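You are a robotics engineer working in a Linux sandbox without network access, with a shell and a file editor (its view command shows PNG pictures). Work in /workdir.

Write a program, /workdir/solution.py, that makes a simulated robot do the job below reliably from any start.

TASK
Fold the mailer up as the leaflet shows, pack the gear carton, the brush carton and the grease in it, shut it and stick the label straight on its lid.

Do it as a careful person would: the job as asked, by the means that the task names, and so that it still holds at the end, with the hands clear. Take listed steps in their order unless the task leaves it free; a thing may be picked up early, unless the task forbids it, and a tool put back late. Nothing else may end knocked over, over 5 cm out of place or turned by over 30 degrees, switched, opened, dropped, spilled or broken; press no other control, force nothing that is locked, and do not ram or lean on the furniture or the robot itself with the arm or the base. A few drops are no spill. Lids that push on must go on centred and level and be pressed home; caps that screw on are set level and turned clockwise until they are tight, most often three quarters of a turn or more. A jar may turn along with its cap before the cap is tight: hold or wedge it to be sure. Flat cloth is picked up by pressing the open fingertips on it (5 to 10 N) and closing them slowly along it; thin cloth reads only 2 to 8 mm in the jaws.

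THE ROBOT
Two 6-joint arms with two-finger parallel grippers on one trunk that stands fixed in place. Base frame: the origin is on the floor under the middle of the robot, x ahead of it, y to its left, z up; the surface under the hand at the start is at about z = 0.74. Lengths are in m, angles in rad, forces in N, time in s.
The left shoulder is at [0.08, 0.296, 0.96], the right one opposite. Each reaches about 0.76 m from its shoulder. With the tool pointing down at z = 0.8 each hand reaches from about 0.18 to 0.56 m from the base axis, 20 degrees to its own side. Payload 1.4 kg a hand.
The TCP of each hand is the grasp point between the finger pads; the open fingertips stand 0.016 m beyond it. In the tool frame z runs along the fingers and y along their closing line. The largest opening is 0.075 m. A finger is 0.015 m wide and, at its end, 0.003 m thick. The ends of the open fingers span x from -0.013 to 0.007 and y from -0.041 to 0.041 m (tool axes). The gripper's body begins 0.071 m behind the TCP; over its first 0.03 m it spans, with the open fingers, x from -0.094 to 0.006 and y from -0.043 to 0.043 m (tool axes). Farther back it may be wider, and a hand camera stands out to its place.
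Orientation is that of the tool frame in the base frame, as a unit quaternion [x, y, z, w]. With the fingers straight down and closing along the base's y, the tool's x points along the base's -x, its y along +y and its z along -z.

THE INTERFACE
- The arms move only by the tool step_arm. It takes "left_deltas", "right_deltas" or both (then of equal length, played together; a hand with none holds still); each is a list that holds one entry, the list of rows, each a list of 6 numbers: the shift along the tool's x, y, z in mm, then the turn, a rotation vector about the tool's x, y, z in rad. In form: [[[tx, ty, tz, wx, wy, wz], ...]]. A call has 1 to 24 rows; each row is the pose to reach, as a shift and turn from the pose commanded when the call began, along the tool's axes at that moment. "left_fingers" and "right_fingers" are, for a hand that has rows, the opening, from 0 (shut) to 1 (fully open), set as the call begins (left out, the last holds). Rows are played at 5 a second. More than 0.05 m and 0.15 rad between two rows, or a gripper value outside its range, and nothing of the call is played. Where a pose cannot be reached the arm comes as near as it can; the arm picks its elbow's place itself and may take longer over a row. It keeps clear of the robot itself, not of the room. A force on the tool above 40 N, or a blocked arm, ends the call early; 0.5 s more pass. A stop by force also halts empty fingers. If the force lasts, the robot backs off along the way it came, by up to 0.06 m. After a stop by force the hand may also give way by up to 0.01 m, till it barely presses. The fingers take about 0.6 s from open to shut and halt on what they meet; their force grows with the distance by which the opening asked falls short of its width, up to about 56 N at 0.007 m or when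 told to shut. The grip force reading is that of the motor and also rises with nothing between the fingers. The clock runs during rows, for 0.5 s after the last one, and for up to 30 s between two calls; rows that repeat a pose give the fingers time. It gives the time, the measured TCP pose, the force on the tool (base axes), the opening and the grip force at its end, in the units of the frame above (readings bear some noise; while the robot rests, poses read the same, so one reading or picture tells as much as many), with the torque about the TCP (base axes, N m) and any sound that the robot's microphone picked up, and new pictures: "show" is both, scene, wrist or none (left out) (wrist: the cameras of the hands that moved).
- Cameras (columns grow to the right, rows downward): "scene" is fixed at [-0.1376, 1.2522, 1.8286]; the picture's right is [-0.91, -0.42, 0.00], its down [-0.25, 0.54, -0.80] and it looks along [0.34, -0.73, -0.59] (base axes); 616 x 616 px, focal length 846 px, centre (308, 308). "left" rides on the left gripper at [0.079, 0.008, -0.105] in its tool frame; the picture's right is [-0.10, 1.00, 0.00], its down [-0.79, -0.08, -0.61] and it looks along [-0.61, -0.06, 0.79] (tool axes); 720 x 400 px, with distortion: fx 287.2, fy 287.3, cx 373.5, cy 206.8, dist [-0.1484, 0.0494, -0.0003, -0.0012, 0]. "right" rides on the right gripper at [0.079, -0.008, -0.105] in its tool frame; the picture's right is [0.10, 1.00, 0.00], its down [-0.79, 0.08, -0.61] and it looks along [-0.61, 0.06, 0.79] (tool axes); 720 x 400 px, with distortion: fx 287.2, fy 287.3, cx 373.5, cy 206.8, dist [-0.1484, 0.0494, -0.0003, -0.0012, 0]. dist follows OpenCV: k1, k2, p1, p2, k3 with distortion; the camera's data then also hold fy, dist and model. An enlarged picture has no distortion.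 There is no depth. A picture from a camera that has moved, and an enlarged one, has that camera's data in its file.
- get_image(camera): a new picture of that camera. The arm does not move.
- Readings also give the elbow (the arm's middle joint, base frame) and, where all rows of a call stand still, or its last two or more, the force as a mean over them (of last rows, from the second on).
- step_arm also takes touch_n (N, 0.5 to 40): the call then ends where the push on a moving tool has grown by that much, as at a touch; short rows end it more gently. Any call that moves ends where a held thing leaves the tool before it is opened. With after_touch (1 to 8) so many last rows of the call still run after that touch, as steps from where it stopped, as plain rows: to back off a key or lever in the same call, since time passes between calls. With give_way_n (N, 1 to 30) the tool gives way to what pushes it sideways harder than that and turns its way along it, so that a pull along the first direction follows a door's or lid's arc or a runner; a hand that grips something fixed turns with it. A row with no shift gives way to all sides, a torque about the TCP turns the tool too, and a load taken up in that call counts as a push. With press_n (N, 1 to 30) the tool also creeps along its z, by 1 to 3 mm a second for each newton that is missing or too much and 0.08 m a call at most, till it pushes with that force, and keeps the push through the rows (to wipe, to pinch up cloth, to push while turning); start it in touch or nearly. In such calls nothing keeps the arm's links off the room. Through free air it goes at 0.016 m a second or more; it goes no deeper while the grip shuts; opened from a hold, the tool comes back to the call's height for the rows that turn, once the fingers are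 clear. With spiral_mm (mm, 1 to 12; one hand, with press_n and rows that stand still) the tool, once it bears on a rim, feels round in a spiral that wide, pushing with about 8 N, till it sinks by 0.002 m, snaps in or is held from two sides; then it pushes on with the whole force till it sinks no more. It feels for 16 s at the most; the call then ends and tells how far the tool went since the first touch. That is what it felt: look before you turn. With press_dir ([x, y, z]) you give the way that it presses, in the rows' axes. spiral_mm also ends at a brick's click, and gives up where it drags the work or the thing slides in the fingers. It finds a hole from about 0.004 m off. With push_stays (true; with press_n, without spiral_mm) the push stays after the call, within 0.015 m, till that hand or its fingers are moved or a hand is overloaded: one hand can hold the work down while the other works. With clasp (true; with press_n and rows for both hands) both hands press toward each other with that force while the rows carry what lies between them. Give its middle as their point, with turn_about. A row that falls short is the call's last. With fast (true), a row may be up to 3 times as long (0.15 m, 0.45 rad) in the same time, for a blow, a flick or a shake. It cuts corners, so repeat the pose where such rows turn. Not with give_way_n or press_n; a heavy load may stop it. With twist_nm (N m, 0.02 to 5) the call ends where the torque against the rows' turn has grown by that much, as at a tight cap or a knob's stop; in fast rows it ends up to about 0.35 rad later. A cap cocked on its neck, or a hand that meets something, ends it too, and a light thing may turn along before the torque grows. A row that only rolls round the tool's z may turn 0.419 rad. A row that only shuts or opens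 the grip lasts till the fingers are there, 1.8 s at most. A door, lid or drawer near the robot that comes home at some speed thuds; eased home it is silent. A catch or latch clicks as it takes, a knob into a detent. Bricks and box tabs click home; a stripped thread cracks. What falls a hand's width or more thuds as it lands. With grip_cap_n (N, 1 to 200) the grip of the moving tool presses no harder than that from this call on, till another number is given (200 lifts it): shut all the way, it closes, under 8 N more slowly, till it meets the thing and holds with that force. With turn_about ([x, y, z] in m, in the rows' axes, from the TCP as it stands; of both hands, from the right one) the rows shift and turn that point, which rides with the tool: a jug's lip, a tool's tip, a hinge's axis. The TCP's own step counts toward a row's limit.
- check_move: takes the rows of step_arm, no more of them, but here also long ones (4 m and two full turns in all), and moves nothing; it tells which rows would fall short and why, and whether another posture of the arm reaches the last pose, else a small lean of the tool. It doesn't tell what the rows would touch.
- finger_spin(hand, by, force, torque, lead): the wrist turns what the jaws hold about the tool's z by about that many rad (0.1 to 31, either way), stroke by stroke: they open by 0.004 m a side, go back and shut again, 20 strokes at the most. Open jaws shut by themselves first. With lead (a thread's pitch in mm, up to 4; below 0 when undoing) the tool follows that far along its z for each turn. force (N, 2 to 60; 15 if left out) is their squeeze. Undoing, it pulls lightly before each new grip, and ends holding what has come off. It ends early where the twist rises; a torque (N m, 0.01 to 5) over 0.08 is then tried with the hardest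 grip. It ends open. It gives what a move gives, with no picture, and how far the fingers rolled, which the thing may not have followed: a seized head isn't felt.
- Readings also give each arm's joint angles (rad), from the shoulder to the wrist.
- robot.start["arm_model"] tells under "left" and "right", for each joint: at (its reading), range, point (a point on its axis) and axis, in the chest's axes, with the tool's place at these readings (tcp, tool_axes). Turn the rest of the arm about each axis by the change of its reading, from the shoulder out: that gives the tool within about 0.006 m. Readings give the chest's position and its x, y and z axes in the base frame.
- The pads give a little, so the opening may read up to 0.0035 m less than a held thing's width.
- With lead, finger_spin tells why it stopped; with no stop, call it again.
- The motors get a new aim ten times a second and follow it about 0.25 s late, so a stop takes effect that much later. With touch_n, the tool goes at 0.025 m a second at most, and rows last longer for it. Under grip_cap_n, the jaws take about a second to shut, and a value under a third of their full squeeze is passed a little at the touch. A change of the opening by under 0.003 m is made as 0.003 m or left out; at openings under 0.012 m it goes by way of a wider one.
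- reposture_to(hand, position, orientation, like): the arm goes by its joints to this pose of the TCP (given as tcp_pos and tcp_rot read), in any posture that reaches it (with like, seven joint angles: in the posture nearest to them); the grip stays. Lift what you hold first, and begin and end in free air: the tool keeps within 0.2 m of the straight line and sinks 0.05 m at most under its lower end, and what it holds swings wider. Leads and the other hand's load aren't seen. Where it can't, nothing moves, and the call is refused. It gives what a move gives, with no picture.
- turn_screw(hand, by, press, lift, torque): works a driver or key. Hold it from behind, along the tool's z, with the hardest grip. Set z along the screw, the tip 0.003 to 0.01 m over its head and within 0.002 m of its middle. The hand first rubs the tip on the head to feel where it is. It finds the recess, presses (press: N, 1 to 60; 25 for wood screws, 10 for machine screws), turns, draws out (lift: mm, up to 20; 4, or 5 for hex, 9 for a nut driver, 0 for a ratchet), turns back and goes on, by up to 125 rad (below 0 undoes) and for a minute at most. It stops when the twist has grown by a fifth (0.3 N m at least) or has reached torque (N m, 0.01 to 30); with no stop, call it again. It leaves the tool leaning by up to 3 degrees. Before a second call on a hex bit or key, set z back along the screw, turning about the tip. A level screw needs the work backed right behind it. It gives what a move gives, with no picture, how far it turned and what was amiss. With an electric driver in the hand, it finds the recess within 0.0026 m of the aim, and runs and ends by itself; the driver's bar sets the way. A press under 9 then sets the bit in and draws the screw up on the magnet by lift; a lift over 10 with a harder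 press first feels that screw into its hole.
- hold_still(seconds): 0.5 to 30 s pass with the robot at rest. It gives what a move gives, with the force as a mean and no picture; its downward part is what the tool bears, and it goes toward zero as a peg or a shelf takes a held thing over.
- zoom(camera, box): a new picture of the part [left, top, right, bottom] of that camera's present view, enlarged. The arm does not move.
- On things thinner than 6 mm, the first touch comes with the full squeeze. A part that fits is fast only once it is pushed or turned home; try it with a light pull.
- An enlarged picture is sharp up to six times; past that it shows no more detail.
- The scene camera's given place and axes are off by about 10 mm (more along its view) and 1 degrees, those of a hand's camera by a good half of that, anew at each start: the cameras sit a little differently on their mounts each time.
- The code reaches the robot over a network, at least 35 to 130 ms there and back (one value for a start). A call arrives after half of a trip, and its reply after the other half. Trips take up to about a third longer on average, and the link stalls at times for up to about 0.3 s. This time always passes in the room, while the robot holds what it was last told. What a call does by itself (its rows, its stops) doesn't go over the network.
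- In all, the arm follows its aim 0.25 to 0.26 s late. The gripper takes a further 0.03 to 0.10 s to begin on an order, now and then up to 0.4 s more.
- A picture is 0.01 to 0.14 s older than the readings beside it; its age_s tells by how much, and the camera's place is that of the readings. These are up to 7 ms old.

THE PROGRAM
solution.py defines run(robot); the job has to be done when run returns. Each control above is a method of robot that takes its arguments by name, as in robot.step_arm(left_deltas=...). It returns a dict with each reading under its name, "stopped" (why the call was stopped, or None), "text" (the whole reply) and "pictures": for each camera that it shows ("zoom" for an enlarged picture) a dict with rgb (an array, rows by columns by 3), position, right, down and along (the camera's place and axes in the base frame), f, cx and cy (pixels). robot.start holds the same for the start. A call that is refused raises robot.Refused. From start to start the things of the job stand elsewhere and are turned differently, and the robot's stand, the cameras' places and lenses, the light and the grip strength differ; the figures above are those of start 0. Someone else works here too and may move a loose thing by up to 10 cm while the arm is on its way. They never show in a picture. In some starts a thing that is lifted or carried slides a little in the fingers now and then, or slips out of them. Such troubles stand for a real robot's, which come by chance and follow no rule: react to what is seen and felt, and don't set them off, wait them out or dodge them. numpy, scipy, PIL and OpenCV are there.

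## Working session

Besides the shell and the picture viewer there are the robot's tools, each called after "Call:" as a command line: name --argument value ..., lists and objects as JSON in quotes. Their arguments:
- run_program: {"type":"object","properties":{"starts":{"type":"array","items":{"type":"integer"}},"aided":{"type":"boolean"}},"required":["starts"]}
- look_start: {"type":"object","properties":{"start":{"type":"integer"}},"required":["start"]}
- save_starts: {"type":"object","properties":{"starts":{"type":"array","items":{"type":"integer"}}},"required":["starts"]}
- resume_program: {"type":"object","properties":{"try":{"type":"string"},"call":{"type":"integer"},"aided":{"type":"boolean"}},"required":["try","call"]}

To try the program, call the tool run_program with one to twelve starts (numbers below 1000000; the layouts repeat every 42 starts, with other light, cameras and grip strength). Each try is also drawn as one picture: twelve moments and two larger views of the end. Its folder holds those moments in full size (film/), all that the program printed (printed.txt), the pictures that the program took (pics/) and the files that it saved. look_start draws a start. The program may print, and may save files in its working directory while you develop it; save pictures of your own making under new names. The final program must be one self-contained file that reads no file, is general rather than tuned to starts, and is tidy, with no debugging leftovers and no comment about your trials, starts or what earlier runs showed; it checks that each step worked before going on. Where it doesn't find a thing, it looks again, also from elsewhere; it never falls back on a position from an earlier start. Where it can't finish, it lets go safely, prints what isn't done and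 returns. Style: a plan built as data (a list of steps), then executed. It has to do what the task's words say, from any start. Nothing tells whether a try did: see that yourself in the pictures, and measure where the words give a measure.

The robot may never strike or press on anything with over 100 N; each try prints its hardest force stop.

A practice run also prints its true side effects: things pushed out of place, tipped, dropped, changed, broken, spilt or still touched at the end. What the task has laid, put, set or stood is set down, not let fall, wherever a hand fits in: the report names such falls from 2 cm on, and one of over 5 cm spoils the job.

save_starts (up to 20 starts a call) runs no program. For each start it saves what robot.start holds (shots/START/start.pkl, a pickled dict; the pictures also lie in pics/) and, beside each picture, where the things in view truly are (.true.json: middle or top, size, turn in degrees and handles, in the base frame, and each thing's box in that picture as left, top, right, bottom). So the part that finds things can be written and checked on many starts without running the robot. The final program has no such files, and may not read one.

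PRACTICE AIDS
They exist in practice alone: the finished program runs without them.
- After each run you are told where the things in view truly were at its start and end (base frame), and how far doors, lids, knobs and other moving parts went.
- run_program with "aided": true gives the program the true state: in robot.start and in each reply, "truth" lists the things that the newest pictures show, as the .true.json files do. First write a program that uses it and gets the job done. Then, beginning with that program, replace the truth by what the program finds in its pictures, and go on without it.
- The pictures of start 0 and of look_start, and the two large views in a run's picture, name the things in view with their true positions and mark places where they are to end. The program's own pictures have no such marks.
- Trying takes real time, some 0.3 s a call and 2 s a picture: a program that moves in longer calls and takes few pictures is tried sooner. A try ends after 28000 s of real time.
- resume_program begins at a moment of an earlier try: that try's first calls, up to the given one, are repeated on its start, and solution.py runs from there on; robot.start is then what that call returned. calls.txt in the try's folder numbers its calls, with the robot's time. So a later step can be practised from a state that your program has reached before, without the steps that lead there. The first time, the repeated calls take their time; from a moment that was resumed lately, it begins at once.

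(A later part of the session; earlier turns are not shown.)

```bash
cd /workdir; cat src/g_moves.py src/m_job.py
```

```text
# ---------------------------------------------------------------- folding the walls

def loosen_moves(hold):
    """Tip the blank up on its back crease, then on its front crease: both then stand a little off the bench."""
    moves = []
    for crease, y, top in (("back", HALF_DEPTH, -62), ("front", -HALF_DEPTH, 58)):
        def tipped(angle, pressing=1):
            return raised(tilted(y, angle) @ hold.tip, 1), press(pressing * min(2, abs(angle) / 8))

        for first, last in zip(np.array([0, 1, 2]) * top / 3, np.array([1, 2, 3]) * top / 3):
            moves.append(Move({HOLDER: [tipped(angle) for angle in np.linspace(first, last, 4)[1:]]}, 0.012,
                              card={crease: abs(last)}, lean=tilted(y, last), dwell=2 * (abs(last) > 50)))
        moves.append(Move({HOLDER: [tipped(angle, 0) for angle in np.linspace(top, 0, 8)[1:]]}, 0.015,
                          card={crease: 28}, lean=np.eye(4)))
    return moves


def front_moves(angles, peak=148):
    """The finger's flank pushes the wall's edge until the wall is steep, then the fingertips press it down."""
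    contact = ("front", (45, -104), (45, -113), {30: (90, 30, -22), 100: (90, 30, -5)})
    path = arc(angles, "front", contact, angles["front"], peak, 2.6, 3.0)
    first = shifted(path[0][0], 0, -8, -2)
    back = slack(arc(angles, "front", contact, peak - 6, spring_back(peak) - 15))
    return [Move({WORKER: [raised(first, 70), raised(first, 8), first]}, fingers={WORKER: 0.0}),
            Move({WORKER: [path[0][0]] + path[:2]}, 0.005), Move({WORKER: path[2:4]}, 0.006),
            Move({WORKER: path[4:8]}, 0.006, card={"front": 85}),
            Move({WORKER: path[8:]}, 0.007, card={"front": peak}, exact=True, dwell=3),
            Move({WORKER: back + [raised(back[-1], 50)]}, 0.015, card={"front": spring_back(peak)})]


def back_moves(angles, peak=150):
    """The finger lifts the tuck flap from its side, slides down the lid and presses the wall."""
    now, stances = angles["back"], {27: (0, 10, 55), 90: (30, 10, 30), 150: (50, 0, 20)}
    tuck = ("tuck", (55, 242), (77, 242), stances)
    wall = ("back", (50, 102), (50, 102), stances)
    first = arc(angles, "back", tuck, now - 7, now - 7)[0][0]
    away = shifted(first, 45, 0, 10)
    rise = arc({**angles, "lid": 6}, "back", tuck, now, 92, 0.8)
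    over = [arc({**angles, "lid": 3}, "back", ("lid", (50, y), (82, 222), stances), angle, angle, force)[0]
            for y, angle, force in ((185, 112, 1.0), (170, 124, 1.1), (145, 130, 1.4), (120, 133, 2.0))]
    over += arc(angles, "back", wall, 135, 135, 3.0) + arc(angles, "back", wall, peak, peak, 14)
    back = slack(arc(angles, "back", wall, peak - 6, 125))
    back += slack(arc(angles, "back", ("lid", (50, 185), (82, 222), stances), 112, spring_back(peak) - 15))
    return [Move({WORKER: [raised(away, 60), away, first]}, fingers={WORKER: 0.0}),
            Move({WORKER: rise}, 0.018, card={"back": 92}), Move({WORKER: over[:-1]}, 0.014, card={"back": 140}),
            Move({WORKER: over[-1]}, 0.014, card={"back": peak}, dwell=3),
            Move({WORKER: back}, 0.02, card={"back": spring_back(peak)}, rest=0),
            Move({WORKER: shifted(back[-1], 60, 0, 20)}, 0.02)]


def ear_moves(angles, end, peak=161):
    """Push an ear round from its outer face, far enough for it to spring back to square."""
    ear, sign = f"right {end} ear", 1 if end == "back" else -1
    stances = {0: (0, 30, 40), 70: (0, 32, 30), 120: (0, 45, 30)} if end == "back" else {0: (100, 45, 0)}
    contact = (ear, (133, 78 * sign), (133, 92 * sign), stances)
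    path = arc(angles, ear, contact, angles[ear], peak, 1.0)
    back = slack(arc(angles, ear, contact, peak - 8, spring_back(peak) - 25))
    first = shifted(path[0][0], 0, 9 * sign, 0)
    if end == "back":
        way_in = [shifted(first, 60, -25, 70), shifted(first, 45, 0, 25), shifted(first, 25, 0, 3)]
    else:
        way_in = [raised(first, 70)]
    return [Move({WORKER: way_in + [first]}, 0.02, fingers={WORKER: 0.0}),
            Move({WORKER: path}, 0.008, card={ear: peak}, exact=True, dwell=2),
            Move({WORKER: back + [shifted(back[-1], 20, -15 * sign, 55)]}, 0.012, card={ear: spring_back(peak)})]


def square_back_moves(angles, peak=93):
    """Folding the ears leaves the back wall leaning; a push on the lid's wing stands it up again."""
    contact = ("right wing", (115, 178), (130, 178), {0: (10, 25, 48)})
    path = arc({**angles, "lid": 6, "right wing": 6}, "back", contact, angles["back"], peak, 0.8)
    first = slack(arc(angles, "back", contact, angles["back"] - 8, angles["back"] - 8))[0]
    last = slack(arc(angles, "back", contact, 76, 76))[0]
    return [Move({WORKER: [shifted(first, 60, -50, 30), shifted(first, 45, 0, 15), first]}, fingers={WORKER: 0.0}),
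            Move({WORKER: path}, 0.014, card={"back": peak}, exact=True),
            Move({WORKER: [last, shifted(last, 50, 0, 15)]}, 0.012, card={"back": 87})]


SIDE_CONTACT = ("right inner", (190, -10), (212, -10), {15: (0, 25, 40), 50: (0, 30, 42), 90: (0, 38, 22)})


def raise_side_moves(angles):
    """The holder tips the box back so that a finger gets under the side flap's end and swings it upright."""
    grip, give = WALL_PINCH.tip, 0 if angles["left inner"] > 45 else 12
    tipped = [tilted(HALF_DEPTH, -24 * share) @ hinge(np.array([0, -HALF_DEPTH * MM, 0]), [1, 0, 0], give * share * DEG) @ grip
              for share in (0, 0.5, 1)]
    path = arc(angles, "right outer", SIDE_CONTACT, 14, 97, 0.9, 0.4)
    back = slack(arc(angles, "right outer", SIDE_CONTACT, 85, 35))
    under = hand_at(198, -26, 7, (0, 25, 42))
    away = shifted(under, 36, 0, 0)
    return [Move({WORKER: [raised(away, 100), raised(away, 50)]}, fingers={WORKER: 0.0}),
            Move({HOLDER: tipped}, 0.006, lean=tilted(HALF_DEPTH, -24)),
            Move({WORKER: [away, under]}, 0.01),
            Move({HOLDER: [tipped[2], tipped[1], raised(grip, 2)], WORKER: [under, raised(under, 5), path[0]]}, 0.005,
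                 card={"right outer": 14}, lean=np.eye(4)),
            Move({HOLDER: (grip, press(8))}),
            Move({WORKER: path}, 0.014, card={"right outer": 97}, dwell=2),
            Move({WORKER: back + [shifted(back[-1], 15, 0, 60)]}, 0.025, card={"right outer": 50})]


def astride(width):
    return hand_at(96.5 - width / 2, -6, 20, (0, 38, 0), (3, 0))


def roll_side_moves(angles):
    """One finger rolls the inner wall over and down, the other comes down behind the outer wall; then they shut."""
    wide = 52

    def rolled(roll):
        top = min(0.7 * roll, 88)
        return {"right outer": 91, "right top": top, "right inner": roll - top}

    def rolling(roll, width=wide, reach=191):
        frame = panel_frames(rolled(roll))["right inner"]
        x, _, z = apply(frame, np.array([reach, 0, -1.4]) * MM) / MM + [0, 0, 1.4]
        pad = x + np.interp(roll, (60, 110), (2.5, 0))
        tip = hand_at(pad, -6, z, (0, 38, np.interp(roll, (0, 70), (22, 0))), (3, width / 2))
        return tip, np.interp(roll, (0, 40), (1, 2.2)) * frame[:3, 2] if roll < 125 else press(2.5)

    flat = {**angles, "right top": 0, "right inner": 0}
    rise = [(tip @ pose([0, -wide / 2 * MM, 0]), push)
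            for tip, push in arc(flat, "right outer", SIDE_CONTACT, angles["right outer"] - 7, 91, 0.8)]
    first = rise[0][0]
    return [Move({WORKER: [shifted(first, 45, 0, 45), shifted(first, 25, 0, 15), first]},
                 fingers={WORKER: wide * MM}, grip_cap_n=200),
            Move({WORKER: rise}, 0.014, card=rolled(0)),
            Move({WORKER: [rolling(roll) for roll in range(10, 51, 10)]}, 0.007, card=rolled(50)),
            Move({WORKER: [rolling(roll) for roll in range(60, 101, 10)]}, 0.007, card=rolled(100)),
            Move({WORKER: rolling(120, 48, 195)}, 0.005, {WORKER: 0.048}),
            Move({WORKER: rolling(138, 42, 200)}, 0.005, {WORKER: 0.042}),
            Move({WORKER: rolling(152, 36, 206)}, 0.005, {WORKER: 0.036}),
            Move({WORKER: (astride(27), press(1))}, 0.003, {WORKER: 0.027}),
            Move({WORKER: (astride(19), press(1))}, 0.003, {WORKER: 0.019}, {"right outer": 90, "right top": 82, "right inner": 98})]


def seat_moves(width):
    """Squeeze the rolled wall, bear down on it and ease the grip: the tabs pass over their slots and click in."""
    grip = astride(12)
    return [Move({WORKER: astride(14)}, 0.003, {WORKER: 0.014}, clicks=2),
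            Move({WORKER: (grip, press(2))}, fingers={WORKER: 0.0}, clicks=2, grip_cap_n=20, rest=4),
            Move({WORKER: (grip, press(12))}, clicks=2),
            Move({WORKER: (grip, press(6))}, 0.003, {WORKER: width * MM}, clicks=2, grip_cap_n=200, rest=3),
            Move({WORKER: grip}, dwell=1, clicks=2)]


def lock_side_moves(angles):
    grip = astride(12)
    return roll_side_moves(angles) + [move for width in (12, 11, 13, 10) for move in seat_moves(width)] \
        + [Move({WORKER: grip}, fingers={WORKER: 0.028}, grip_cap_n=200, rest=2),
           Move({WORKER: [raised(grip, 50), raised(grip, 95)]}, 0.02)]


# ---------------------------------------------------------------- packing

def hover_move(grasp, width):
    return Move({WORKER: raised(grasp, 70)}, fingers={WORKER: min(width + 0.026, 0.075)}, grip_cap_n=200, rest=2)


def pick_moves(grasp, width):
    return [Move({WORKER: raised(grasp, 35)}, rest=0), Move({WORKER: grasp}, 0.008),
            Move({WORKER: grasp}, fingers={WORKER: 0.0}, span=(width - 0.007, width + 0.003), grip_cap_n=18, rest=6),
            Move({WORKER: [raised(grasp, 15), raised(grasp, 35)]}, 0.015, span=(width - 0.007, width + 0.003), carrying=True)]


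def put_moves(grasp, width, rise):
    return [Move({WORKER: [raised(grasp, rise), raised(grasp, 15)]}, 0.02, carrying=True),
            Move({WORKER: (grasp, press(1))}, 0.004, carrying=True),
            Move({WORKER: grasp}, fingers={WORKER: width + 0.008}, grip_cap_n=200, rest=2),
            Move({WORKER: [raised(grasp, 25), raised(grasp, max(rise, 60))]}, 0.015)]


# ---------------------------------------------------------------- wings, tuck flap and lid

def wing_moves(angles, peak=152):
    """Push a wing round from behind, far enough for it to spring back to about square."""
    wing = "right wing"
    contact = (wing, (121, 181), (130, 181), {0: (90, 45, 0), 90: (75, 45, -12), 150: (55, 50, -15)})
    path = arc(angles, wing, contact, angles[wing], peak, 1.8)
    back = slack(arc(angles, wing, contact, peak - 8, spring_back(peak) - 25))
    first = shifted(path[0][0], 0, 10, 0)
    return [Move({WORKER: [shifted(first, 60, -30, 20), shifted(first, 45, 0, 10), first]}, 0.02, {WORKER: 0.0}),
            Move({WORKER: path}, 0.008, card={wing: peak}, exact=True, dwell=2),
            Move({WORKER: back + [shifted(back[-1], 50, -20, 20)]}, 0.012, card={wing: spring_back(peak)})]


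def bend_tuck_moves(angles, peak=74):
    rest = spring_back(peak)
    return [Move({HOLDER: [(TUCK_PINCH.bent(bend), press(3)) for bend in np.linspace(0, peak, 9)]}, 0.012,
                 card={"tuck": peak}, dwell=2),
            Move({HOLDER: [TUCK_PINCH.bent(bend) for bend in np.linspace(peak, rest, 5)]}, 0.012, card={"tuck": rest})]


def on_tuck(angles, lid, tuck, force=0.0):
    """The worker's fingertips on the tuck flap's face; the push has a part toward the crease, to hold the lid up."""
    frame = panel_frames({**angles, "lid": lid, "tuck": tuck})["tuck"]
    tip = behind(frame, "tuck", (0, 255), (0, 275), (75, 50, -15))
    return tip, force * (frame[:3, 2] - frame[:3, 1] * max(0.0, np.cos(tuck * DEG)))


def lower_lid_moves(angles):
    """Swing the lid down far enough for it to spring back to half open."""
    now = angles["tuck"]
    first = on_tuck(angles, angles["lid"] - 4, now)[0]
    down = [on_tuck(angles, lid, now + lid / 6, 0.3 + lid / 110) for lid in np.linspace(angles["lid"], 76, 9)]
    up = [on_tuck(angles, lid, now)[0] for lid in (66, 55, 42, 34)]
    return [Move({WORKER: [shifted(first, 110, 0, 25), shifted(first, 30, 0, 20), first]}, 0.02, {WORKER: 0.0}),
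            Move({WORKER: down}, 0.014, card={"lid": 76}, dwell=1),
            Move({WORKER: up + [shifted(up[-1], 20, -45, 0)]}, 0.014, card={"lid": 41})]


def curl_tuck_moves(angles, peak=114):
    """The finger's flank pushes the tuck flap's edge toward the lid's hinge, which bends the flap under."""
    def on_edge(lid, tuck, force=0.0):
        edge = apply(panel_frames({**angles, "lid": lid, "tuck": tuck})["tuck"], [0, 0.2755, 0])
        tip = hand_at(-14, edge[1] / MM - 7, edge[2] / MM - 14, (90, 40, -6))
        return tip, force * unit(np.array([0, HALF_DEPTH, WALL]) * MM - edge)

    path = [on_edge(*stage) for stage in np.linspace((angles["lid"], angles["tuck"], 0.8), (42, peak, 2.8), 9)]
    back = [on_edge(*stage)[0] for stage in np.linspace((42, peak), (42, spring_back(peak) - 10), 4)]
    first = shifted(path[0][0], 0, -12, 0)
    return [Move({WORKER: [raised(first, 40), first]}, 0.015, {WORKER: 0.0}),
            Move(BACKSTOP.bracing(path[:5]), 0.005), Move(BACKSTOP.bracing(path[5:]), 0.005, card={"tuck": peak}, dwell=1),
            Move(BACKSTOP.bracing(back + [shifted(back[-1], 0, -15, 0), shifted(back[-1], 0, -15, 45)]), 0.01,
                 card={"tuck": spring_back(peak)})]


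def tuck_in_moves(angles, width=32):
    """Astride the flap's crease, one finger curls the flap in behind the front wall and the other takes the lid down."""
    axes = (82, 48, -20)

    def astride_crease(lid, tuck, curl=0.0, lower=0.0):
        frames = panel_frames({**angles, "lid": lid, "tuck": tuck})
        face, top = frames["tuck"], frames["lid"]
        spots = apply(face, [(0, y * MM, -CARD / 2) for y in np.arange(244, 258, 0.5)]) / MM + [0, 0, 1.4]
        tips = [hand_at(*spot, axes, (CORNER[0], width / 2)) for spot in spots]
        gaps = [-apply(inverse(top) @ tip, np.array([CORNER[0], -width / 2, 0]) * MM)[2] - CARD / 2 for tip in tips]
        push = curl * (face[:3, 2] - face[:3, 1] * max(0.0, np.cos(tuck * DEG))) + lower * top[:3, 2]
        return tips[np.abs(gaps).argmin()], push

    lid, now = angles["lid"], angles["tuck"]
    first = astride_crease(lid - 5, now)[0]
    curl = [astride_crease(*stage) for stage in np.linspace((lid, now, 0.5, 0), (54, 112, 3.9, 0), 7)]
    enter = [astride_crease(*stage) for stage in ((60, 112, 3.9, 1), (66, 110, 3.8, 1.5), (74, 103, 3.2, 2))]
    last = enter[-1][0]
    return [Move({WORKER: [shifted(first, 0, -10, 20), first]}, 0.012, {WORKER: width * MM}),
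            Move(BACKSTOP.bracing(curl[:4]), 0.005), Move(BACKSTOP.bracing(curl[4:]), 0.005, card={"lid": 54, "tuck": 112}),
            Move(BACKSTOP.bracing(enter[:1]), 0.005), Move(BACKSTOP.bracing(enter[1:2]), 0.005),
            Move(BACKSTOP.bracing(enter[2:]), 0.005, card={"lid": 72, "tuck": 100}),
            Move(BACKSTOP.bracing([last, shifted(last, 0, -8, 8), shifted(last, 0, -14, 45)]), 0.007)]


def press_lid_moves(angles):
    contact = ("lid", (0, 208), (0, 208), {0: (60, 35, -10)})
    path = arc({**angles, "tuck": 95}, "lid", contact, angles["lid"] - 6, 90, 2.0)
    return [Move({WORKER: [shifted(path[0][0], 0, -45, 15), raised(path[0][0], 15)]}, 0.02, {WORKER: 0.0}),
            Move({WORKER: path}, 0.005, card={"lid": 91, "tuck": 88}), Move({WORKER: (path[-1][0], press(5))}, 0.005, dwell=2),
            Move({WORKER: [path[-1][0], raised(path[-1][0], 40)]}, 0.008)]


# ---------------------------------------------------------------- the label
# Label frame: origin in the middle of the end that stands out over the feeder, y along the label, z up.

LABEL_WIDTH, LABEL_LENGTH = 0.056, 0.080
LID_TOP = pose([0, 0, 57.2 * MM], turn([2.2 * DEG, 0, 0]))
LABEL_MIDDLE = 20.7


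def label_pinch(reach, rise, slope, skew):
    """Fingertip pose in the label frame: so far in from the end and so high (mm), pointing down the slope."""
    return pose(np.array([0, reach, rise]) * MM, hand_axes(90, skew, slope - 90))


def take_label_moves(slope, skew):
    pinch = label_pinch(15, 2, slope, skew)
    away = shifted(pinch, 0, -30, 0)
    return [Move({WORKER: [raised(away, 30), away]}, fingers={WORKER: 0.024}, grip_cap_n=200),
            Move({WORKER: pinch}, 0.005),
            Move({WORKER: pinch}, fingers={WORKER: 0.0}, rest=5),
            Move({WORKER: shifted(pinch, 0, 0, 15)}, 0.003),
            Move({WORKER: shifted(pinch, 0, 10, 40)}, 0.004),
            Move({WORKER: shifted(pinch, 0, 10, 85)}, 0.005)]


def lay_label_moves(place, skew, free=69.0, slope=48):
    """Set the label's far end down, lower the rest about it and draw the lower finger out from under it."""
    def holding(angle, *shift):
        at = label_pinch(80 - free * np.cos(angle * DEG) + (slope - angle) / 40, free * np.sin(angle * DEG), slope - 3, skew)
        return place @ (shifted(at @ pose([0, -0.005, 0]), *shift) if shift else at)

    touch = holding(slope + 2)
    return [Move({WORKER: [raised(touch, 30), raised(touch, 10)]}, 0.02, carrying=True),
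            Move({WORKER: [holding(angle) for angle in np.linspace(slope + 2, 5, 7)]}, 0.003, carrying=True),
            Move({WORKER: holding(5, 0, 0, 0)}, fingers={WORKER: 0.01}, rest=2),
            Move({WORKER: holding(5, 0, -12, -1)}, 0.002), Move({WORKER: holding(5, 0, -30, 0)}, 0.003),
            Move({WORKER: holding(5, 0, -35, 50)}, 0.02)]


def smooth_label_moves(place):
    """Dab the label down from its far end to its near end."""
    tips = [pose(apply(place, [0, y * MM, 0])) @ hand_at(0, 0, 1.4, (0, 15, 0), CORNER) for y in (72, 56, 40, 24, 7)]
    moves = [Move({WORKER: raised(tips[0], 40)}, fingers={WORKER: 0.028})]
    for tip in tips:
        moves += [Move({WORKER: raised(tip, 10)}, 0.02, rest=0), Move({WORKER: [tip, (tip, press(4))]}, 0.005),
                  Move({WORKER: [tip, raised(tip, 10)]}, 0.01, rest=0)]
    return moves + [Move({WORKER: raised(tips[-1], 50)})]


# ---------------------------------------------------------------- the robot at work

def apart(a, b):
    """How far two poses on the bench differ, a turn counting as its sweep at 0.15 m."""
    return max(np.linalg.norm((a - b)[:2, 3]), 0.15 * abs(wrap(heading(a) - heading(b))))


class Job:
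    """What the robot knows of the bench, and its means to look and to act."""

    def __init__(self, robot):
        self.rig = Rig(robot)
        self.scene_view = View(robot.start["pictures"]["scene"])
        self.survey = Survey(self.rig.arms, self.scene_view.frame)
        self.room = Room(self.rig.arms)
        self.pilot = Pilot(self.rig, self.room, self.scene_view.frame[:3, 3])
        self.berths, self.grip, self.anchor, self.packed = {}, None, None, set()

    # ---- looking

    def camera_pose(self, camera):
        return self.survey.scene if camera == "scene" else self.rig.arms[camera].tip @ self.rig.arms[camera].camera

    def look(self, camera):
        view = self.rig.look(camera)
        view.frame, view.camera = self.camera_pose(camera), camera
        return view

    def zoom(self, points):
        """An enlarged scene picture of these points."""
        side = self.scene_view.rgb.shape[0]
        pixels = np.nan_to_num(self.scene_view.project(points, self.survey.scene))
        half = np.clip(np.ptp(pixels, axis=0).max() / 2 + 12, side / 10, side / 2 - 1)
        middle = np.clip((pixels.min(0) + pixels.max(0)) / 2, half, side - half)
        view = self.rig.zoom("scene", np.r_[middle - half, middle + half])
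        view.frame, view.camera = self.survey.scene @ inverse(self.survey.given) @ view.frame, "scene"
        return view

    def look_at(self, name, points, nearest=0.22, farthest=0.36):
        self.fly(name, self.pilot.vantage(name, points, nearest, farthest), 0.0, rest=2)
        return self.look(name)

    def card_points(self, creases=()):
        """Points on the mailer, more of them on what these creases swing."""
        frames = panel_frames(self.room.angles)
        return np.vstack([apply(self.room.box @ frames[name], CARD_POINTS[name][::24 if name in creases else 90])
                          for name in PANELS])

    def inspect(self, name, creases=()):
        """Measure the mailer, and above all these creases, with a free hand's camera and the others."""
        points = self.card_points(creases)
        views = [self.look_at(name, points), self.zoom(points)]
        self.measure(views + [self.look(holder) for holder in self.holders], creases)

    def notice(self, name, view):
        """Look for an item or the label in a picture, near its last place first."""
        kind, room = KINDS[name], self.room
        last = room.items[name].frame if name in room.items else room.label if name == "label" else None
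        place = None if last is None else spot(view, kind, last[:2, 3] - 0.06, last[:2, 3] + 0.06)
        if place is None:
            place = spot(view, kind, (0.18, -0.6), (0.78, 0.6))
        if place is None:
            return False
        if name == "label":
            place = place @ flat_pose(0, 0, np.pi * (place[0, 1] < 0))
            room.label = place @ pose([0, -LABEL_LENGTH / 2, kind.size[2]])
            room.feeder = Thing(place @ pose([0, 0.0425, 0]), (0.12, 0.118, 0.075))
        else:
            turned = 0.0 if last is None else heading(last) - heading(place)
            turned = turned if kind.ring is not None else np.pi * round(turned / np.pi)
            room.items[name] = Thing(place @ flat_pose(0, 0, turned), kind.size)
        return True

    def find(self, name):
        """Search for an item or the label with a hand's camera, all over the bench if need be."""
        hand = LABELLER if name == "label" else PACKER
        side = self.rig.arms[hand].side
        known = self.room.label if name == "label" else self.room.items[name].frame if name in self.room.items else None
        places = [(x, y * side, BENCH + 0.03) for y in (0.4, 0.15, -0.1) for x in (0.32, 0.56)]
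        for place in ([] if known is None else [known[:3, 3]] * 2) + places:
            with suppress(Failed):
                if self.notice(name, self.look_at(hand, place + _disc(140, 0)[::2], 0.25, 0.42)):
                    return
        raise Failed(f"the {name} is nowhere to be seen")

    # ---- moving

    @property
    def holders(self):
        return [self.grip.cast.hand(role) for role in self.grip.hold.roles] if self.grip else []

    def park(self, name):
        if name not in self.berths:
            self.berths[name] = self.pilot.berth(name)
        if np.abs(self.rig.arms[name].aim - self.berths[name]).max() > 0.05:
            self.pilot.fly(name, self.berths[name], 0.0, rest=0)

    def make_way(self, name, tips):
        """Park the other hand if it is idle and in the way of these poses."""
        other = other_hand(name)
        q = self.rig.arms[name].linkage.joints(np.array(tips))
        if other not in self.holders and (ball_gaps(self.pilot.bulk(name, q, 0.04), self.pilot.bulk(other)) < 0.03).any():
            self.park(other)

    def fly(self, name, goal, width=None, rest=0):
        self.make_way(name, [blend(self.rig.arms[name].aim, goal, 0.5), goal])
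        self.pilot.fly(name, goal, width, rest)

    def play(self, moves, frame=None):
        """Play moves given in a frame: the box's unless told otherwise, and for a hand that holds, its anchor."""
        frame, clicks = self.room.box if frame is None else frame, self.rig.clicks
        frames = {name: self.anchor if name in self.holders else frame for name in HANDS}
        movers = [name for name in HANDS if any(name in move.paths for move in moves)]
        if len(movers) == 1:
            self.make_way(movers[0], [frames[movers[0]] @ tip for move in moves for tip, _ in move.paths[movers[0]]])
        arrived = set(self.holders)
        for move in moves:
            if move.clicks and self.rig.clicks >= clicks + move.clicks:
                continue
            paths = {name: [(frames[name] @ tip, frames[name][:3, :3] @ push) for tip, push in path]
                     for name, path in move.paths.items()}
            for name in [name for name in paths if name not in arrived]:
                arrived.add(name)
                if np.abs(self.rig.arms[name].aim - paths[name][0][0]).max() > 0.05:
                    self.pilot.fly(name, paths[name][0][0], move.fingers.get(name))
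            self.rig.move(paths, move.pace, move.fingers, **move.options)
            self.room.angles = {**self.room.angles, **move.card}
            for name, path in paths.items():
                self.verify(name, move, *path[-1])
            if move.dwell:
                self.rig.wait(move.dwell)

    def verify(self, name, move, tip, push):
        arm = self.rig.arms[name]
        if move.exact:
            self.rig.settle(name, tip, push)
        if move.firm and np.linalg.norm((arm.aim - arm.tip)[:3, 3]) > 0.012:
            raise Failed(f"the {name} hand slid off")
        if move.span and not move.span[0] < arm.width < move.span[1]:
            raise Failed(f"the {name} hand has no proper grip")

    def take(self, grip):
        """Take a hold of the mailer, after a last look from just above."""
        if grip == self.grip:
            return
        self.leave()
        if grip.hold is None:
            return
        holder = grip.cast.hand(HOLDER)
        for _ in range(3):
            seen = self.room.box
            moves = grip.cast.moves(grip.hold.take(grip.cast.angles(self.room.angles)))
            self.fly(holder, seen @ moves[0].paths[holder][0][0], 0.0, rest=2)
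            self.measure([self.look(holder), self.zoom(self.card_points())], ())
            if apart(seen, self.room.box) < 0.015:
                break
        self.play(moves)
        self.grip, self.anchor = grip, self.room.box

    def leave(self):
        if self.grip:
            self.play(self.grip.cast.moves(self.grip.hold.leave(self.grip.cast.angles(self.room.angles))))
            self.grip = None

    def carry(self, leg):
        """Take the mailer along a leg of its route, and correct what it then is off by."""
        cast, hold = leg.grip
        self.take(leg.grip)
        if WORKER not in hold.roles:
            self.park(cast.worker)
        for boxes in (leg.boxes[1:], leg.boxes[-1:]):
            mirror = MIRROR if cast.side < 0 else np.eye(4)
            shifts = [inverse(self.anchor) @ box @ inverse(self.room.box) @ self.anchor for box in boxes]
            self.play(cast.moves([hold.carry([mirror @ shift @ mirror for shift in shifts])]))
            self.anchor, self.room.box = self.anchor @ shifts[-1], boxes[-1]
            self.play(cast.moves(hold.take(self.room.angles)[-1:]))
            if WORKER in hold.roles:
                self.leave()
            self.inspect(cast.worker)
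            if self.grip is None or apart(self.room.box, boxes[-1]) < 0.006:
                break

    def pick_up(self, name, choose):
        """Hover over an item till it is seen to lie still, then lift it. Choose gives a grasp and what goes with it."""
        for _ in range(4):
            planned, (grasp, *rest) = self.room.items[name].frame, choose()
            self.play(Cast(PACKER, 1).moves([hover_move(*grasp)]), planned)
            if not self.notice(name, self.look(PACKER)):
                self.find(name)
            elif apart(planned, self.room.items[name].frame) < 0.02:
                self.play(Cast(PACKER, 1).moves(pick_moves(*grasp)), self.room.items[name].frame)
                self.pilot.loads[PACKER] = ITEM_LOAD
                del self.room.items[name]
                return grasp, *rest
        raise Failed(f"the {name} doesn't lie where it was seen")

    def set_aside(self, name, box, angles, sweeps):
        self.leave()
        grasp, place = self.pick_up(name, partial(side_place, self.room, name, box, angles, sweeps))
        self.play(Cast(PACKER, 1).moves(put_moves(*grasp, 35)), place)
        self.pilot.loads[PACKER], self.room.items[name] = NO_LOAD, Thing(place, KINDS[name].size)

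    def let_go(self):
        """Take the load off both hands, open those that grip and lift them clear."""
        for name in sorted(HANDS, key=lambda name: name in self.holders):
            arm = self.rig.arms[name]
            self.pilot.loads[name] = NO_LOAD
            if self.pilot.gaps(name, arm.posture[None], arm.width)[0] < 0.02:
                width = min(arm.width + 0.018, 0.075) if arm.width > 0.0005 else 0.0
                with suppress(Failed):
                    self.rig.move({name: arm.tip}, fingers={name: width}, grip_cap_n=200, rest=2)
                way = unit(UP - arm.aim[:3, 2])
                for _ in range(3):
                    with suppress(Failed):
                        self.rig.move({name: pose(0.025 * way) @ arm.aim}, 0.013, rest=0)
        self.grip = None
```

```bash
cd /workdir; cat src/n_survey.py src/o_plan.py dev/harness.py dev/build.sh
```

```text
# ---------------------------------------------------------------- getting to know the bench and the arms

def sight_blank(job, view, camera):
    """If a picture shows the flat blank, add it to the survey; returns how far from its known place it seemed."""
    survey = job.survey
    found = lock_on_blank(view, view.frame, survey.blank() if survey.places else None)
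    if not found:
        return None
    seen = view.frame @ inverse(found[0])
    if not survey.places:
        survey.new_place(seen)
    off = apart(seen, survey.blank())
    if camera == "scene" and off > 0.005 and any(sighting[0] == "scene" for sighting in survey.sightings):
        survey.new_place(seen)
    elif camera != "scene" and off > 0.02 and len(survey.sightings) > 3:
        sight_blank(job, job.look("scene"), "scene")
    survey.add(camera, *found)
    survey.solve()
    job.room.box = survey.blank()
    return off


def find_blank(job):
    """Find the flat blank in the first pictures, park the hands and look again."""
    views = {camera: View(picture) for camera, picture in job.rig.robot.start["pictures"].items()}
    for camera in ("scene",) + HANDS:
        sight_blank(job, views[camera], camera)
    job.pilot.ceiling = BENCH + 0.06
    for name in HANDS:
        job.park(name)
    job.rig.wait(0.5)
    sight_blank(job, job.look("scene"), "scene")
    for name in HANDS * 2:
        if job.room.box is None:
            sight_blank(job, job.look_at(name, [0.4, 0, BENCH] + _disc(400, 0), 0.3, 0.42), name)
    if job.room.box is None:
        raise Failed("the mailer is nowhere to be seen")
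    sight_blank(job, job.zoom(job.card_points()), "scene")


def note_limits(job, views):
    edge, leaflet = bench_limits(views)
    job.room.edge = edge or TRUNK[0].frame[0, 3] + TRUNK[0].half[0] + 0.02
    job.room.leaflet = leaflet or Thing(job.room.box @ flat_pose(0, 0, -heading(job.room.box)) @ pose([0.38, 0, 0]), (0.15, 0.7, 0.3))


def calibrate(job, name, pictures=12):
    """Look at the blank from the postures that tell most about an arm's errors; returns the pictures."""
    arm, random, count = job.rig.arms[name], job.pilot.random, 2500
    places = random.uniform([0.24, -0.08, 0.83], [0.52, 0.26, 0.90], (count, 3)) * [1, arm.side, 1]
    radials = np.degrees(np.arctan2(*(places[:, :2] - arm.linkage.foot).T[::-1]))
    stances = random.uniform([-100, 0, -140], [100, 50, 140], (count, 3)) + radials[:, None] * [1, 0, 1]
    tips = np.array([pose(place, tool_axes(*stance)) for place, stance in zip(places, stances)])
    tips = tips[in_wrist_view(tips @ arm.camera, apply(job.room.box, RIM_POINTS[::4])).mean(1) > 0.5]
    tips, postures = job.pilot.usable(name, tips, 0.025, 120)
    slopes = [arm.camera_model(q)[1] / np.array([6e-4] * 3 + [1.5e-3] * 3)[:, None] for q in postures]
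    first, views, used = HANDS.index(name) * len(ERROR_MEAN), [], np.zeros(len(tips), bool)
    while len(views) < pictures and used.sum() < min(len(tips), 2 * pictures):
        covariance = job.survey.covariance[first:, first:][:len(ERROR_MEAN), :len(ERROR_MEAN)]
        gains = np.array([np.linalg.slogdet(np.eye(6) + slope @ covariance @ slope.T)[1] for slope in slopes])
        k = (gains - 0.3 * job.pilot.effort(name, postures) - 99 * used).argmax()
        used[k] = True
        with suppress(Failed):
            job.fly(name, tips[k], 0.0, rest=2)
            view = job.look(name)
            if sight_blank(job, view, name) is not None:
                view.frame = job.camera_pose(name)
                views.append(view)
    job.park(name)
    return views


def get_ready(job):
    """Measure the bench, the arms' errors and the places of all things."""
    find_blank(job)
    note_limits(job, [job.look("scene")])
    views = [view for name in HANDS for view in calibrate(job, name)[-5:]]
    job.rig.wait(0.5)
    views.append(job.look("scene"))
    sight_blank(job, views[-1], "scene")
    note_limits(job, views)
    missing = [name for name in KINDS if not job.notice(name, views[-1])]
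    for name in sorted(missing, key=lambda name: name != "label"):
        job.find(name)
    job.pilot.ceiling = BENCH


# ---------------------------------------------------------------- steps
# A step's moves serve the router's rehearsal too. After each try of a step, the pictures tell whether it is done.

class Fold:
    """Moves that leave some creases at least at the given angles. A fold with a peak goes farther at each new try."""

    def __init__(self, script, goal, peak=None, **fixed):
        self.script, self.goal, self.peak, self.fixed = script, goal, peak, fixed

    def moves(self, angles, hold, attempt=0):
        return self.script(angles, **self.fixed, **({"peak": self.peak + 5 * attempt} if self.peak else {}))

    def reached(self, angles):
        return all(angles[crease] >= least for crease, least in self.goal.items())

    def done(self, job, grip):
        return self.reached(grip.cast.angles(job.room.angles))

    def perform(self, job, grip, attempt):
        moves = grip.cast.moves(self.moves(grip.cast.angles(job.room.angles), grip.hold, attempt))
        if not any(grip.cast.worker in move.paths for move in moves):
            job.park(grip.cast.worker)
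        job.play(moves)
        job.inspect(grip.cast.worker, list(after({}, moves)))


class Loosen(Fold):
    def __init__(self, goal):
        super().__init__(loosen_moves, goal)

    def moves(self, angles, hold, attempt=0):
        return self.script(hold)


class Pack:
    """An item goes to its slot in the box."""

    def __init__(self, item, x):
        self.item, self.slot = item, hand_at(x, -4, 9, (90, PACK_PITCH, 0))

    def moves(self, angles, hold):
        return put_moves(self.slot, KINDS[self.item].size[0], 72)

    def reached(self, angles):
        return False

    def done(self, job, grip):
        return self.item in job.packed

    def perform(self, job, grip, attempt):
        room = job.room

        def choose():
            if not packing_grasp(room, self.item):
                job.set_aside(self.item, room.box, room.angles, [(rehearse(grip, [self], room.angles), room.box[None])])
            return [packing_grasp(room, self.item)]

        if self.item in room.items:
            job.pick_up(self.item, choose)
            job.play(grip.cast.moves(self.moves(room.angles, None)))
            job.pilot.loads[PACKER] = NO_LOAD
        job.check_packed(self.item)


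class Stick:
    """The label goes from the feeder onto the lid."""

    def __init__(self, pinch):
        self.pinch, self.stuck = pinch, False
        self.place = LID_TOP @ pose([pinch.cast.side * LABEL_MIDDLE * MM, -LABEL_LENGTH / 2, 0])

    def moves(self, angles, hold):
        return lay_label_moves(self.place, self.pinch.skew) + smooth_label_moves(self.place)

    def reached(self, angles):
        return False

    def done(self, job, grip):
        return self.stuck

    def perform(self, job, grip, attempt):
        cast, slope, skew = self.pinch
        job.inspect(LABELLER)
        job.park(other_hand(LABELLER))
        job.find("label")
        job.play(cast.moves(take_label_moves(slope, skew)), job.room.label)
        job.pilot.loads[LABELLER] = LABEL_LOAD
        job.study_label()
        job.play(cast.moves(lay_label_moves(self.place, skew)))
        job.pilot.loads[LABELLER] = NO_LOAD
        job.play(cast.moves(smooth_label_moves(self.place)))
        job.inspect(LABELLER, ["lid"])
        self.stuck = True


class Phase:
    """Steps that are done with one grip at one place, and the holds that can carry the mailer there."""

    def __init__(self, title, steps, holds=(None,), sides=(1, -1), workers=HANDS, carriers=(), regrips=1, support=FLOOR_CORNERS):
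        self.title, self.steps, self.regrips, self.support = title, steps, regrips, support
        self.grips = [Grip(Cast(worker, side), hold) for worker in workers for side in sides for hold in holds]
        self.carriers = [Grip(cast, hold) for cast in CASTS for hold in carriers]
        self.packs = [step.item for step in steps if isinstance(step, Pack)]

    def steps_left(self, grip, angles):
        return [step for step in self.steps if not step.reached(grip.cast.angles(angles))] or self.steps[-1:]


def build_plan(pinch):
    """The leaflet's steps. Moves are written for the right side; side -1 mirrors them."""
    ears = [Fold(ear_moves, {f"right {end} ear": 78}, 161, end=end) for end in ("front", "back")]
    raise_side = Fold(raise_side_moves, {"right outer": 32})
    lock_side = Fold(lock_side_moves, {"right outer": 80, "right top": 60, "right inner": 80})
    wing = Fold(wing_moves, {"right wing": 78}, 152)
    wall = [WALL_PINCH]
    return [
        Phase("loosen the creases", [Loosen({"back": 17, "front": 17})], BRIDGES, carriers=BRIDGES, regrips=3,
              support=np.vstack([FLOOR_CORNERS, [(0, -0.1, 0), (0, 0.2, 0)]])),
        Phase("raise the front wall", [Fold(front_moves, {"front": 74}, 148)], [FLOOR_PIN], carriers=BRIDGES),
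        Phase("raise the back wall", [Fold(back_moves, {"back": 78}, 150)], [FLAP_PIN], carriers=BRIDGES + wall),
        Phase("turn in the right ears", ears, wall, [1], carriers=wall),
        Phase("turn in the left ears", ears, wall, [-1], carriers=wall),
        Phase("roll and lock the left wall", [raise_side, Fold(square_back_moves, {"back": 84}, 93), lock_side], wall, [-1], carriers=wall),
        Phase("roll and lock the right wall", [raise_side, lock_side], wall, [1], carriers=wall),
        Phase("pack the three items", [Pack(item, x) for item, x in zip(ITEMS, (-49, -1, 49))], workers=[PACKER], carriers=wall),
        Phase("turn in the lid's right wing", [wing], [TUCK_PINCH], [1], carriers=wall),
        Phase("turn in the lid's left wing", [wing, Fold(bend_tuck_moves, {"tuck": 25}, 74)], [TUCK_PINCH], [-1]),
        Phase("lower the lid", [Fold(lower_lid_moves, {"lid": 32})]),
        Phase("tuck the flap in", [Fold(curl_tuck_moves, {"tuck": 50}, 114), Fold(tuck_in_moves, {"lid": 58, "tuck": 85})], [BACKSTOP]),
        Phase("press the lid home", [Fold(press_lid_moves, {"lid": 87})]),
        Phase("stick the label on", [Stick(pinch)], sides=[pinch.cast.side], workers=[LABELLER], carriers=[CLASP]),
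    ]


# ---------------------------------------------------------------- carrying the plan out

class Foreman:
    """Takes the job through the plan's phases, and finds a new route whenever the mailer has left the old one."""

    def __init__(self, job, plan):
        self.job, self.plan, self.stops = job, list(plan), []

    def on_route(self):
        room, stop = self.job.room, self.stops[0]
        if stop.legs:
            return apart(room.box, stop.legs[0].boxes[0]) < 0.02
        return not self.plan[0].carriers or (apart(room.box, stop.box) < 0.02 and stop.rehearsal.margins(room, room.box[None])[0] > 0)

    def route(self):
        stops, aside = Router(self.job.room, self.plan).best()
        if not stops and not (self.stops and not self.stops[0].legs):
            raise Failed("the hands find no place at which to fold the mailer")
        self.stops = stops or self.stops
        sweeps = [(stop.rehearsal, stop.box[None]) for stop in self.stops]
        sweeps += [(leg.rehearsal, leg.boxes) for stop in self.stops for leg in stop.legs]
        for name in aside if stops else ():
            packing = next(stop for phase, stop in zip(self.plan, self.stops) if phase.packs)
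            self.job.set_aside(name, packing.box, packing.rehearsal.start, sweeps)

    def arrive(self):
        for _ in range(3):
            if not self.stops or not self.on_route():
                self.route()
            while self.stops[0].legs and self.on_route():
                self.job.take(self.stops[0].legs[0].grip)
                if self.on_route():
                    self.job.carry(self.stops[0].legs.pop(0))
            if not self.stops[0].legs and self.on_route():
                return

    def work(self):
        job, grip = self.job, self.stops[0].grip
        for step in self.plan[0].steps:
            for attempt in range(4):
                if step.done(job, grip):
                    break
                if attempt == 3:
                    raise Failed("the card doesn't stay as it should")
                if job.grip != grip:
                    job.take(grip)
                    if grip.hold in (WALL_PINCH, TUCK_PINCH):
                        job.inspect(grip.cast.worker)
                step.perform(job, grip, attempt)

    def carry_out(self):
        setbacks = 0
        while self.plan:
            try:
                if setbacks:
                    self.job.let_go()
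                    self.job.inspect(min(HANDS, key=self.job.pilot.distance_to_box), CREASES)
                self.arrive()
                self.work()
            except Failed as trouble:
                setbacks += 1
                print(f"Setback at '{self.plan[0].title}': {trouble}")
                if setbacks > 3:
                    raise
            else:
                setbacks = 0
                del self.plan[0], self.stops[0]


def run(robot):
    job, foreman = Job(robot), None
    try:
        get_ready(job)
        foreman = Foreman(job, build_plan(label_pinch_for(job.room)))
        foreman.carry_out()
    except (Failed, robot.Refused) as trouble:
        left = ", ".join(phase.title for phase in foreman.plan) if foreman else "the whole job"
        print(f"Stopped because {trouble}. Not done: {left}.")
    with suppress(Failed, robot.Refused):
        job.let_go()
        for name in HANDS:
            job.park(name)

import sys,types,time,io,traceback,hashlib
SINGLES=['FLOOR_PIN','FLAP_PIN','WALL_PINCH','TUCK_PINCH','BACKSTOP','CLASP','NO_PUSH','NO_LOAD']
def _singles(): return {**{n:globals()[n] for n in SINGLES},'B0':BRIDGES[0],'B1':BRIDGES[1]}
class Pk(pickle.Pickler):
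    def persistent_id(s,o):
        if isinstance(o,Spy): return 'spy'
        if isinstance(o,(type,types.FunctionType)) and globals().get(o.__name__) is o: return 'g:'+o.__name__
        for n,v in s.singles.items():
            if v is o: return n
class Upk(pickle.Unpickler):
    def persistent_load(s,k): return globals().get('SPY') if k=='spy' else globals()[k[2:]] if k[:2]=='g:' else _singles()[k]
def dump(o,path):
    with open(path,'wb') as f: p=Pk(f); p.singles=_singles(); p.dump(o)
def load(path): return Upk(open(path,'rb')).load()
def say(*a):
    with open('log.txt','a') as f: print(*a,file=f)
def short(k): return ''.join(w[0] for w in k.split()) if ' ' in k else k
def fmt(v,d=0): return '['+' '.join(f'{x:.{d}f}' for x in v)+']'
class Spy:
    def __init__(s,robot,n=0):
        s._r=robot; s.n=n; s.start=robot.start; s.Refused=robot.Refused; s.truth={}; s.pics=0; s.seen(robot.start)
    def seen(s,r):
        s.now={t['name']:t for t in r.get('truth',[])}; s.truth.update(s.now); s.t=r.get('t',getattr(s,'t',0))
    def __getattr__(s,name):
        def call(**kw):
            if time.time()-T0>REAL_LIMIT: raise KeyboardInterrupt
            r=getattr(s._r,name)(**kw); s.n+=1; s.seen(r); s.pics+=name in('zoom','get_image')
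            if r.get('stopped'): say('   !!',s.n,r['stopped'][:90])
            for line in r['text'].split('\n'):
                if 'sound' in line or 'heard' in line or 'click' in line or 'thud' in line or 'reach' in line: say('   >>',s.n,line[:120])
            return r
        return call
    def angles(s): return {NAMES[k]:t['now'] for k,t in s.truth.items() if k in NAMES}
def tbox(job,th=None):
    th=SPY.truth if th is None else th
    if 'mailer' not in th: return None
    keep={n:t for n,t in SPY.now.items() if n=='mailer' or NAMES.get(n) in('front','back','left outer','right outer')}
    T=true_box(keep) if len(keep)>=3 and 'mailer' in keep else flat_pose(*th['mailer']['centre'][:2],th['mailer']['yaw']*DEG,0.7414)
    T=getattr(job,'gauge',np.eye(4))@T; T[2,3]=BENCH+CARD/2; return T
def pos(T): return fmt([T[0,3]*1e3,T[1,3]*1e3,wrap(heading(T)+np.pi/2)/DEG])
def off(A,B): D=inverse(A)@B; return fmt(np.r_[D[:2,3]*1e3,heading(D)/DEG],1)
def wrap_method(cls,name,before=None,after=None):
    old=getattr(cls,name)
    def new(s,*a,**k):
        if before: before(s,*a,**k)
        r=old(s,*a,**k)
        if after: after(s,r,*a,**k)
        return r
    setattr(cls,name,new)
def tag_view(rig,view,*a,**k): view.call=SPY.n; view.truth=dict(SPY.now)
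wrap_method(Rig,'look',after=tag_view); wrap_method(Rig,'zoom',after=tag_view)
EXPECT={}
def angle_text(a,ref=None):
    return ' '.join(f'{short(k)}={v:.0f}' for k,v in a.items() if abs(v-EXPECT.get(k,0))>1.5)
def log_verify(job,name,move,tip,push):
    if 'DRY' in globals(): return
    a=job.rig.arms[name]; B=job.room.box; t=''
    if SPY.now:
        now={NAMES[k]:v['now'] for k,v in SPY.now.items() if k in NAMES}; t=angle_text(now); EXPECT.update({k:v for k,v in now.items() if abs(v-EXPECT.get(k,0))>1.5})
        if 'mailer' in SPY.now: t+=' box'+off(B,tbox(job))+(f" tilt {SPY.now['mailer'].get('tilt')}" if SPY.now['mailer'].get('tilt') else '')
    say('     .',SPY.n,name[0].upper(),fmt(apply(inverse(B),a.tip[:3,3])*1e3+[0,0,1.4]),'m'+fmt(B[:3,:3].T@(a.aim-a.tip)[:3,3]*1e3),'F'+fmt(B[:3,:3].T@a.force),f'w{a.width*1e3:.1f}',t)
wrap_method(Job,'verify',before=log_verify)
def record(job,kind,views,**more):
    if 'DRY' in globals(): return
    rec=dict(kind=kind,n=SPY.n,views=[dict(call=v.call,camera=v.camera,frame=v.frame,truth=v.truth) for v in views],box=job.room.box,angles=dict(job.room.angles),
        balls={h:job.pilot.bulk(h)[0] for h in HANDS},tips={h:a.tip for h,a in job.rig.arms.items()},widths={h:a.width for h,a in job.rig.arms.items()},
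        tbox=tbox(job),tangles=SPY.angles(),gauge=getattr(job,'gauge',None),holders=job.holders,phase=PHASE[0],items={k:v.frame for k,v in job.room.items.items()},label=job.room.label,**more)
    with open('records.pkl','ab') as f: pickle.dump(rec,f)
PHASE=['']
REAL={n:getattr(Job,n,None) for n in('measure','check_packed','study_label')}
def measure(job,views,creases):
    if 'DRY' in globals(): return
    record(job,'measure',views,creases=list(creases)); before=job.room.box
    if REAL['measure'] and MODE!='stub':
        t0=time.process_time(); REAL['measure'](job,views,creases); text=f'{time.process_time()-t0:.1f}s '
        if SPY.truth:
            ta=SPY.angles(); text+='err'+off(tbox(job),job.room.box)+' '+' '.join(f'{short(k)}={v:.0f}({ta[k]:.0f})' for k,v in job.room.angles.items() if k in ta and (abs(v-ta[k])>3 or k in creases))
        else: text+=' '.join(f'{short(k)}={v:.0f}' for k,v in job.room.angles.items() if k in creases)
    else:
        job.room.box=tbox(job); job.room.angles={**job.room.angles,**SPY.angles()}; text=' '.join(f'{short(k)}={job.room.angles[k]:.0f}' for k in creases)
    say('   measure',[v.call for v in views],pos(job.room.box),'moved'+off(before,job.room.box),text)
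Job.measure=measure
if not REAL['check_packed']:
    def check_packed(job,item):
        pts=apply(job.room.box,_cuboid(160,100,20)); record(job,'packed',[job.look_at(PACKER,pts,0.2,0.3),job.zoom(pts)],item=item); job.packed.add(item)
        t=SPY.truth.get(item)
        if t: say('   packed',item,fmt(apply(inverse(tbox(job)),apply(job.gauge,t['centre']))*1e3),t.get('tilt'))
    Job.check_packed=check_packed
if not REAL['study_label']:
    def study_label(job):
        tip=job.rig.arms[LABELLER].tip; record(job,'label',[job.look(LABELLER),job.zoom(tip[:3,3]+_cuboid(150,150,0))]); say('   label',SPY.truth.get('label'))
    Job.study_label=study_label
def describe(grip): return f"{grip.cast.worker[0].upper()}{grip.cast.side:+d} {type(grip.hold).__name__ if grip.hold else '-'}"
def log_route(f,r):
    say(f'   route {time.process_time()-f.t0:.1f}s from',pos(f.job.room.box))
    for ph,st in list(zip(f.plan,f.stops))[:ROUTE_LINES[0]]: say('       ',ph.title[:30].ljust(30),describe(st.grip),pos(st.box),f'{st.rehearsal.margins(f.job.room,st.box[None])[0]*1e3:.0f}',[describe(l.grip)+f' {len(l.boxes)}' for l in st.legs] or '')
    ROUTE_LINES[0]=3
ROUTE_LINES=[20]
wrap_method(Foreman,'route',before=lambda f:setattr(f,'t0',time.process_time()),after=log_route)
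def checkpoint(f):
    title=f.plan[0].title
    if title!=PHASE[0]:
        PHASE[0]=title; say(f'## {title} | call {SPY.n} t {SPY.t:.0f} pics {SPY.pics} cpu {time.process_time():.0f} real {time.time()-T0:.0f}')
        if STOP_AT and title.startswith(STOP_AT): raise KeyboardInterrupt
        if 'DRY' not in globals() and SAVE:
            for st in f.stops:
                for r in [st.rehearsal]+[l.rehearsal for l in st.legs]: r.fields={}
            rp=f.job.rig.reply; f.job.rig.reply=None; dump((f.job,f.stops,len(f.plan),SPY.n,SPY.truth),f'ck_{SPY.n}.pkl'); f.job.rig.reply=rp
wrap_method(Foreman,'arrive',before=checkpoint)
wrap_method(Job,'take',before=lambda j,g:g!=j.grip and g.hold and say('  take',describe(g),SPY.n))
wrap_method(Job,'carry',before=lambda j,l:say('  carry to',pos(l.boxes[-1]),SPY.n))
wrap_method(Job,'set_aside',before=lambda j,n,*a:say('  set aside',n,SPY.n),after=lambda j,r,n,*a:say('  put at',pos(j.room.items[n].frame)))
wrap_method(Job,'let_go',before=lambda j:say('  let go',SPY.n))
def log_notice(j,r,name,view):
    t=view.truth.get(name); T=j.room.label@pose([0,0.04,0]) if name=='label' and r else j.room.items[name].frame if r else None
    say('   notice',name,view.call,r and pos(T),off(j.gauge@flat_pose(*t['centre'][:2],t['yaw']*DEG),T) if r and t and hasattr(j,'gauge') else '')
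wrap_method(Job,'notice',after=log_notice)
for c_ in(Fold,Pack,Stick): wrap_method(c_,'perform',before=lambda s,j,g,a:say('  do',getattr(getattr(s,'script',None),'__name__',getattr(s,'item','label')),getattr(s,'fixed','') or '',describe(g),'try',a,SPY.n))
_print=print
def print(*a,**k):
    if 'file' in k: return _print(*a,**k)
    say('!!!!',*a); _print(str(a[0])[:120]); SETBACKS[0]-=1
    if SETBACKS[0]<=0: raise KeyboardInterrupt
_get_ready=get_ready
def get_ready(job):
    if RESUME: return
    key=hashlib.md5(np.array(SPY.start['pictures']['scene']['position']).tobytes()).hexdigest()[:8]+'.pkl' if CACHE else ''
    if CACHE and os.path.exists('/workdir/dev/cache/'+key):
        old=load('/workdir/dev/cache/'+key)
        for h,a in job.rig.arms.items(): a.mount=old.rig.arms[h].mount; a.set_errors(old.rig.arms[h].errors); a.resync()
        job.survey.__dict__.update({**old.survey.__dict__,'arms':job.rig.arms}); job.room.__dict__.update({**old.room.__dict__,'arms':job.rig.arms})
        job.pilot.ceiling=BENCH+0.06
        for h in HANDS: job.park(h)
        job.pilot.ceiling=BENCH; job.look('scene')
    else:
        _get_ready(job)
        if CACHE: rp=job.rig.reply; job.rig.reply=None; dump(job,'cache_'+key); job.rig.reply=rp
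    if SPY.truth: job.gauge=job.room.box@inverse(true_box(SPY.truth)); say('gauge',off(true_box(SPY.truth),job.room.box))
    r=job.room; say('edge',round(r.edge,3),'leaflet',pos(r.leaflet.frame),r.leaflet.size.round(2),'pinch',label_pinch_for(r))
_run=run; _Job=Job; _Foreman=Foreman; RESUME=None; STOP_AT=None; SAVE=True; MODE='stub'; CK=None
def run(robot):
    global SPY,T0,RESUME
    SPY=Spy(robot); T0=time.time()
    if robot.start['t']>0:
        job,stops,count,SPY.n,truth=RESUME=load(CK); SPY.truth={**truth,**SPY.truth}; job.rig.reply=robot.start
        for h,a in job.rig.arms.items(): assert np.abs(a.read[:3,3]-robot.start[h+'_tcp_pos']).max()<0.002 or 'text' in robot.start,'wrong call'
        _Job.__new__=staticmethod(lambda cls,*a:job); _Job.__init__=lambda s,r:None
        def init(s,job,plan): s.job,s.plan,s.stops=job,list(plan)[-count:],(stops if KEEP_ROUTE else [])
        _Foreman.__init__=init
    try: _run(SPY)
    except KeyboardInterrupt: pass
    except Exception: say(traceback.format_exc()); raise
    finally: say(f'## end call {SPY.n} t {SPY.t:.0f} pics {SPY.pics} cpu {time.process_time():.0f} real {time.time()-T0:.0f}')
KEEP_ROUTE=True; CACHE=False; REAL_LIMIT=1e9; SETBACKS=[99]
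#!/bin/bash
# usage: dev/build.sh ['python settings'] [file]
cd /workdir; for f in runs/*/cache_*.pkl; do [ -f $f ] && mv $f dev/cache/${f##*cache_}; done
cat src/*.py dev/truth.py dev/harness.py $2 > solution.py; echo "$1" >> solution.py; python3 -m py_compile solution.py
```

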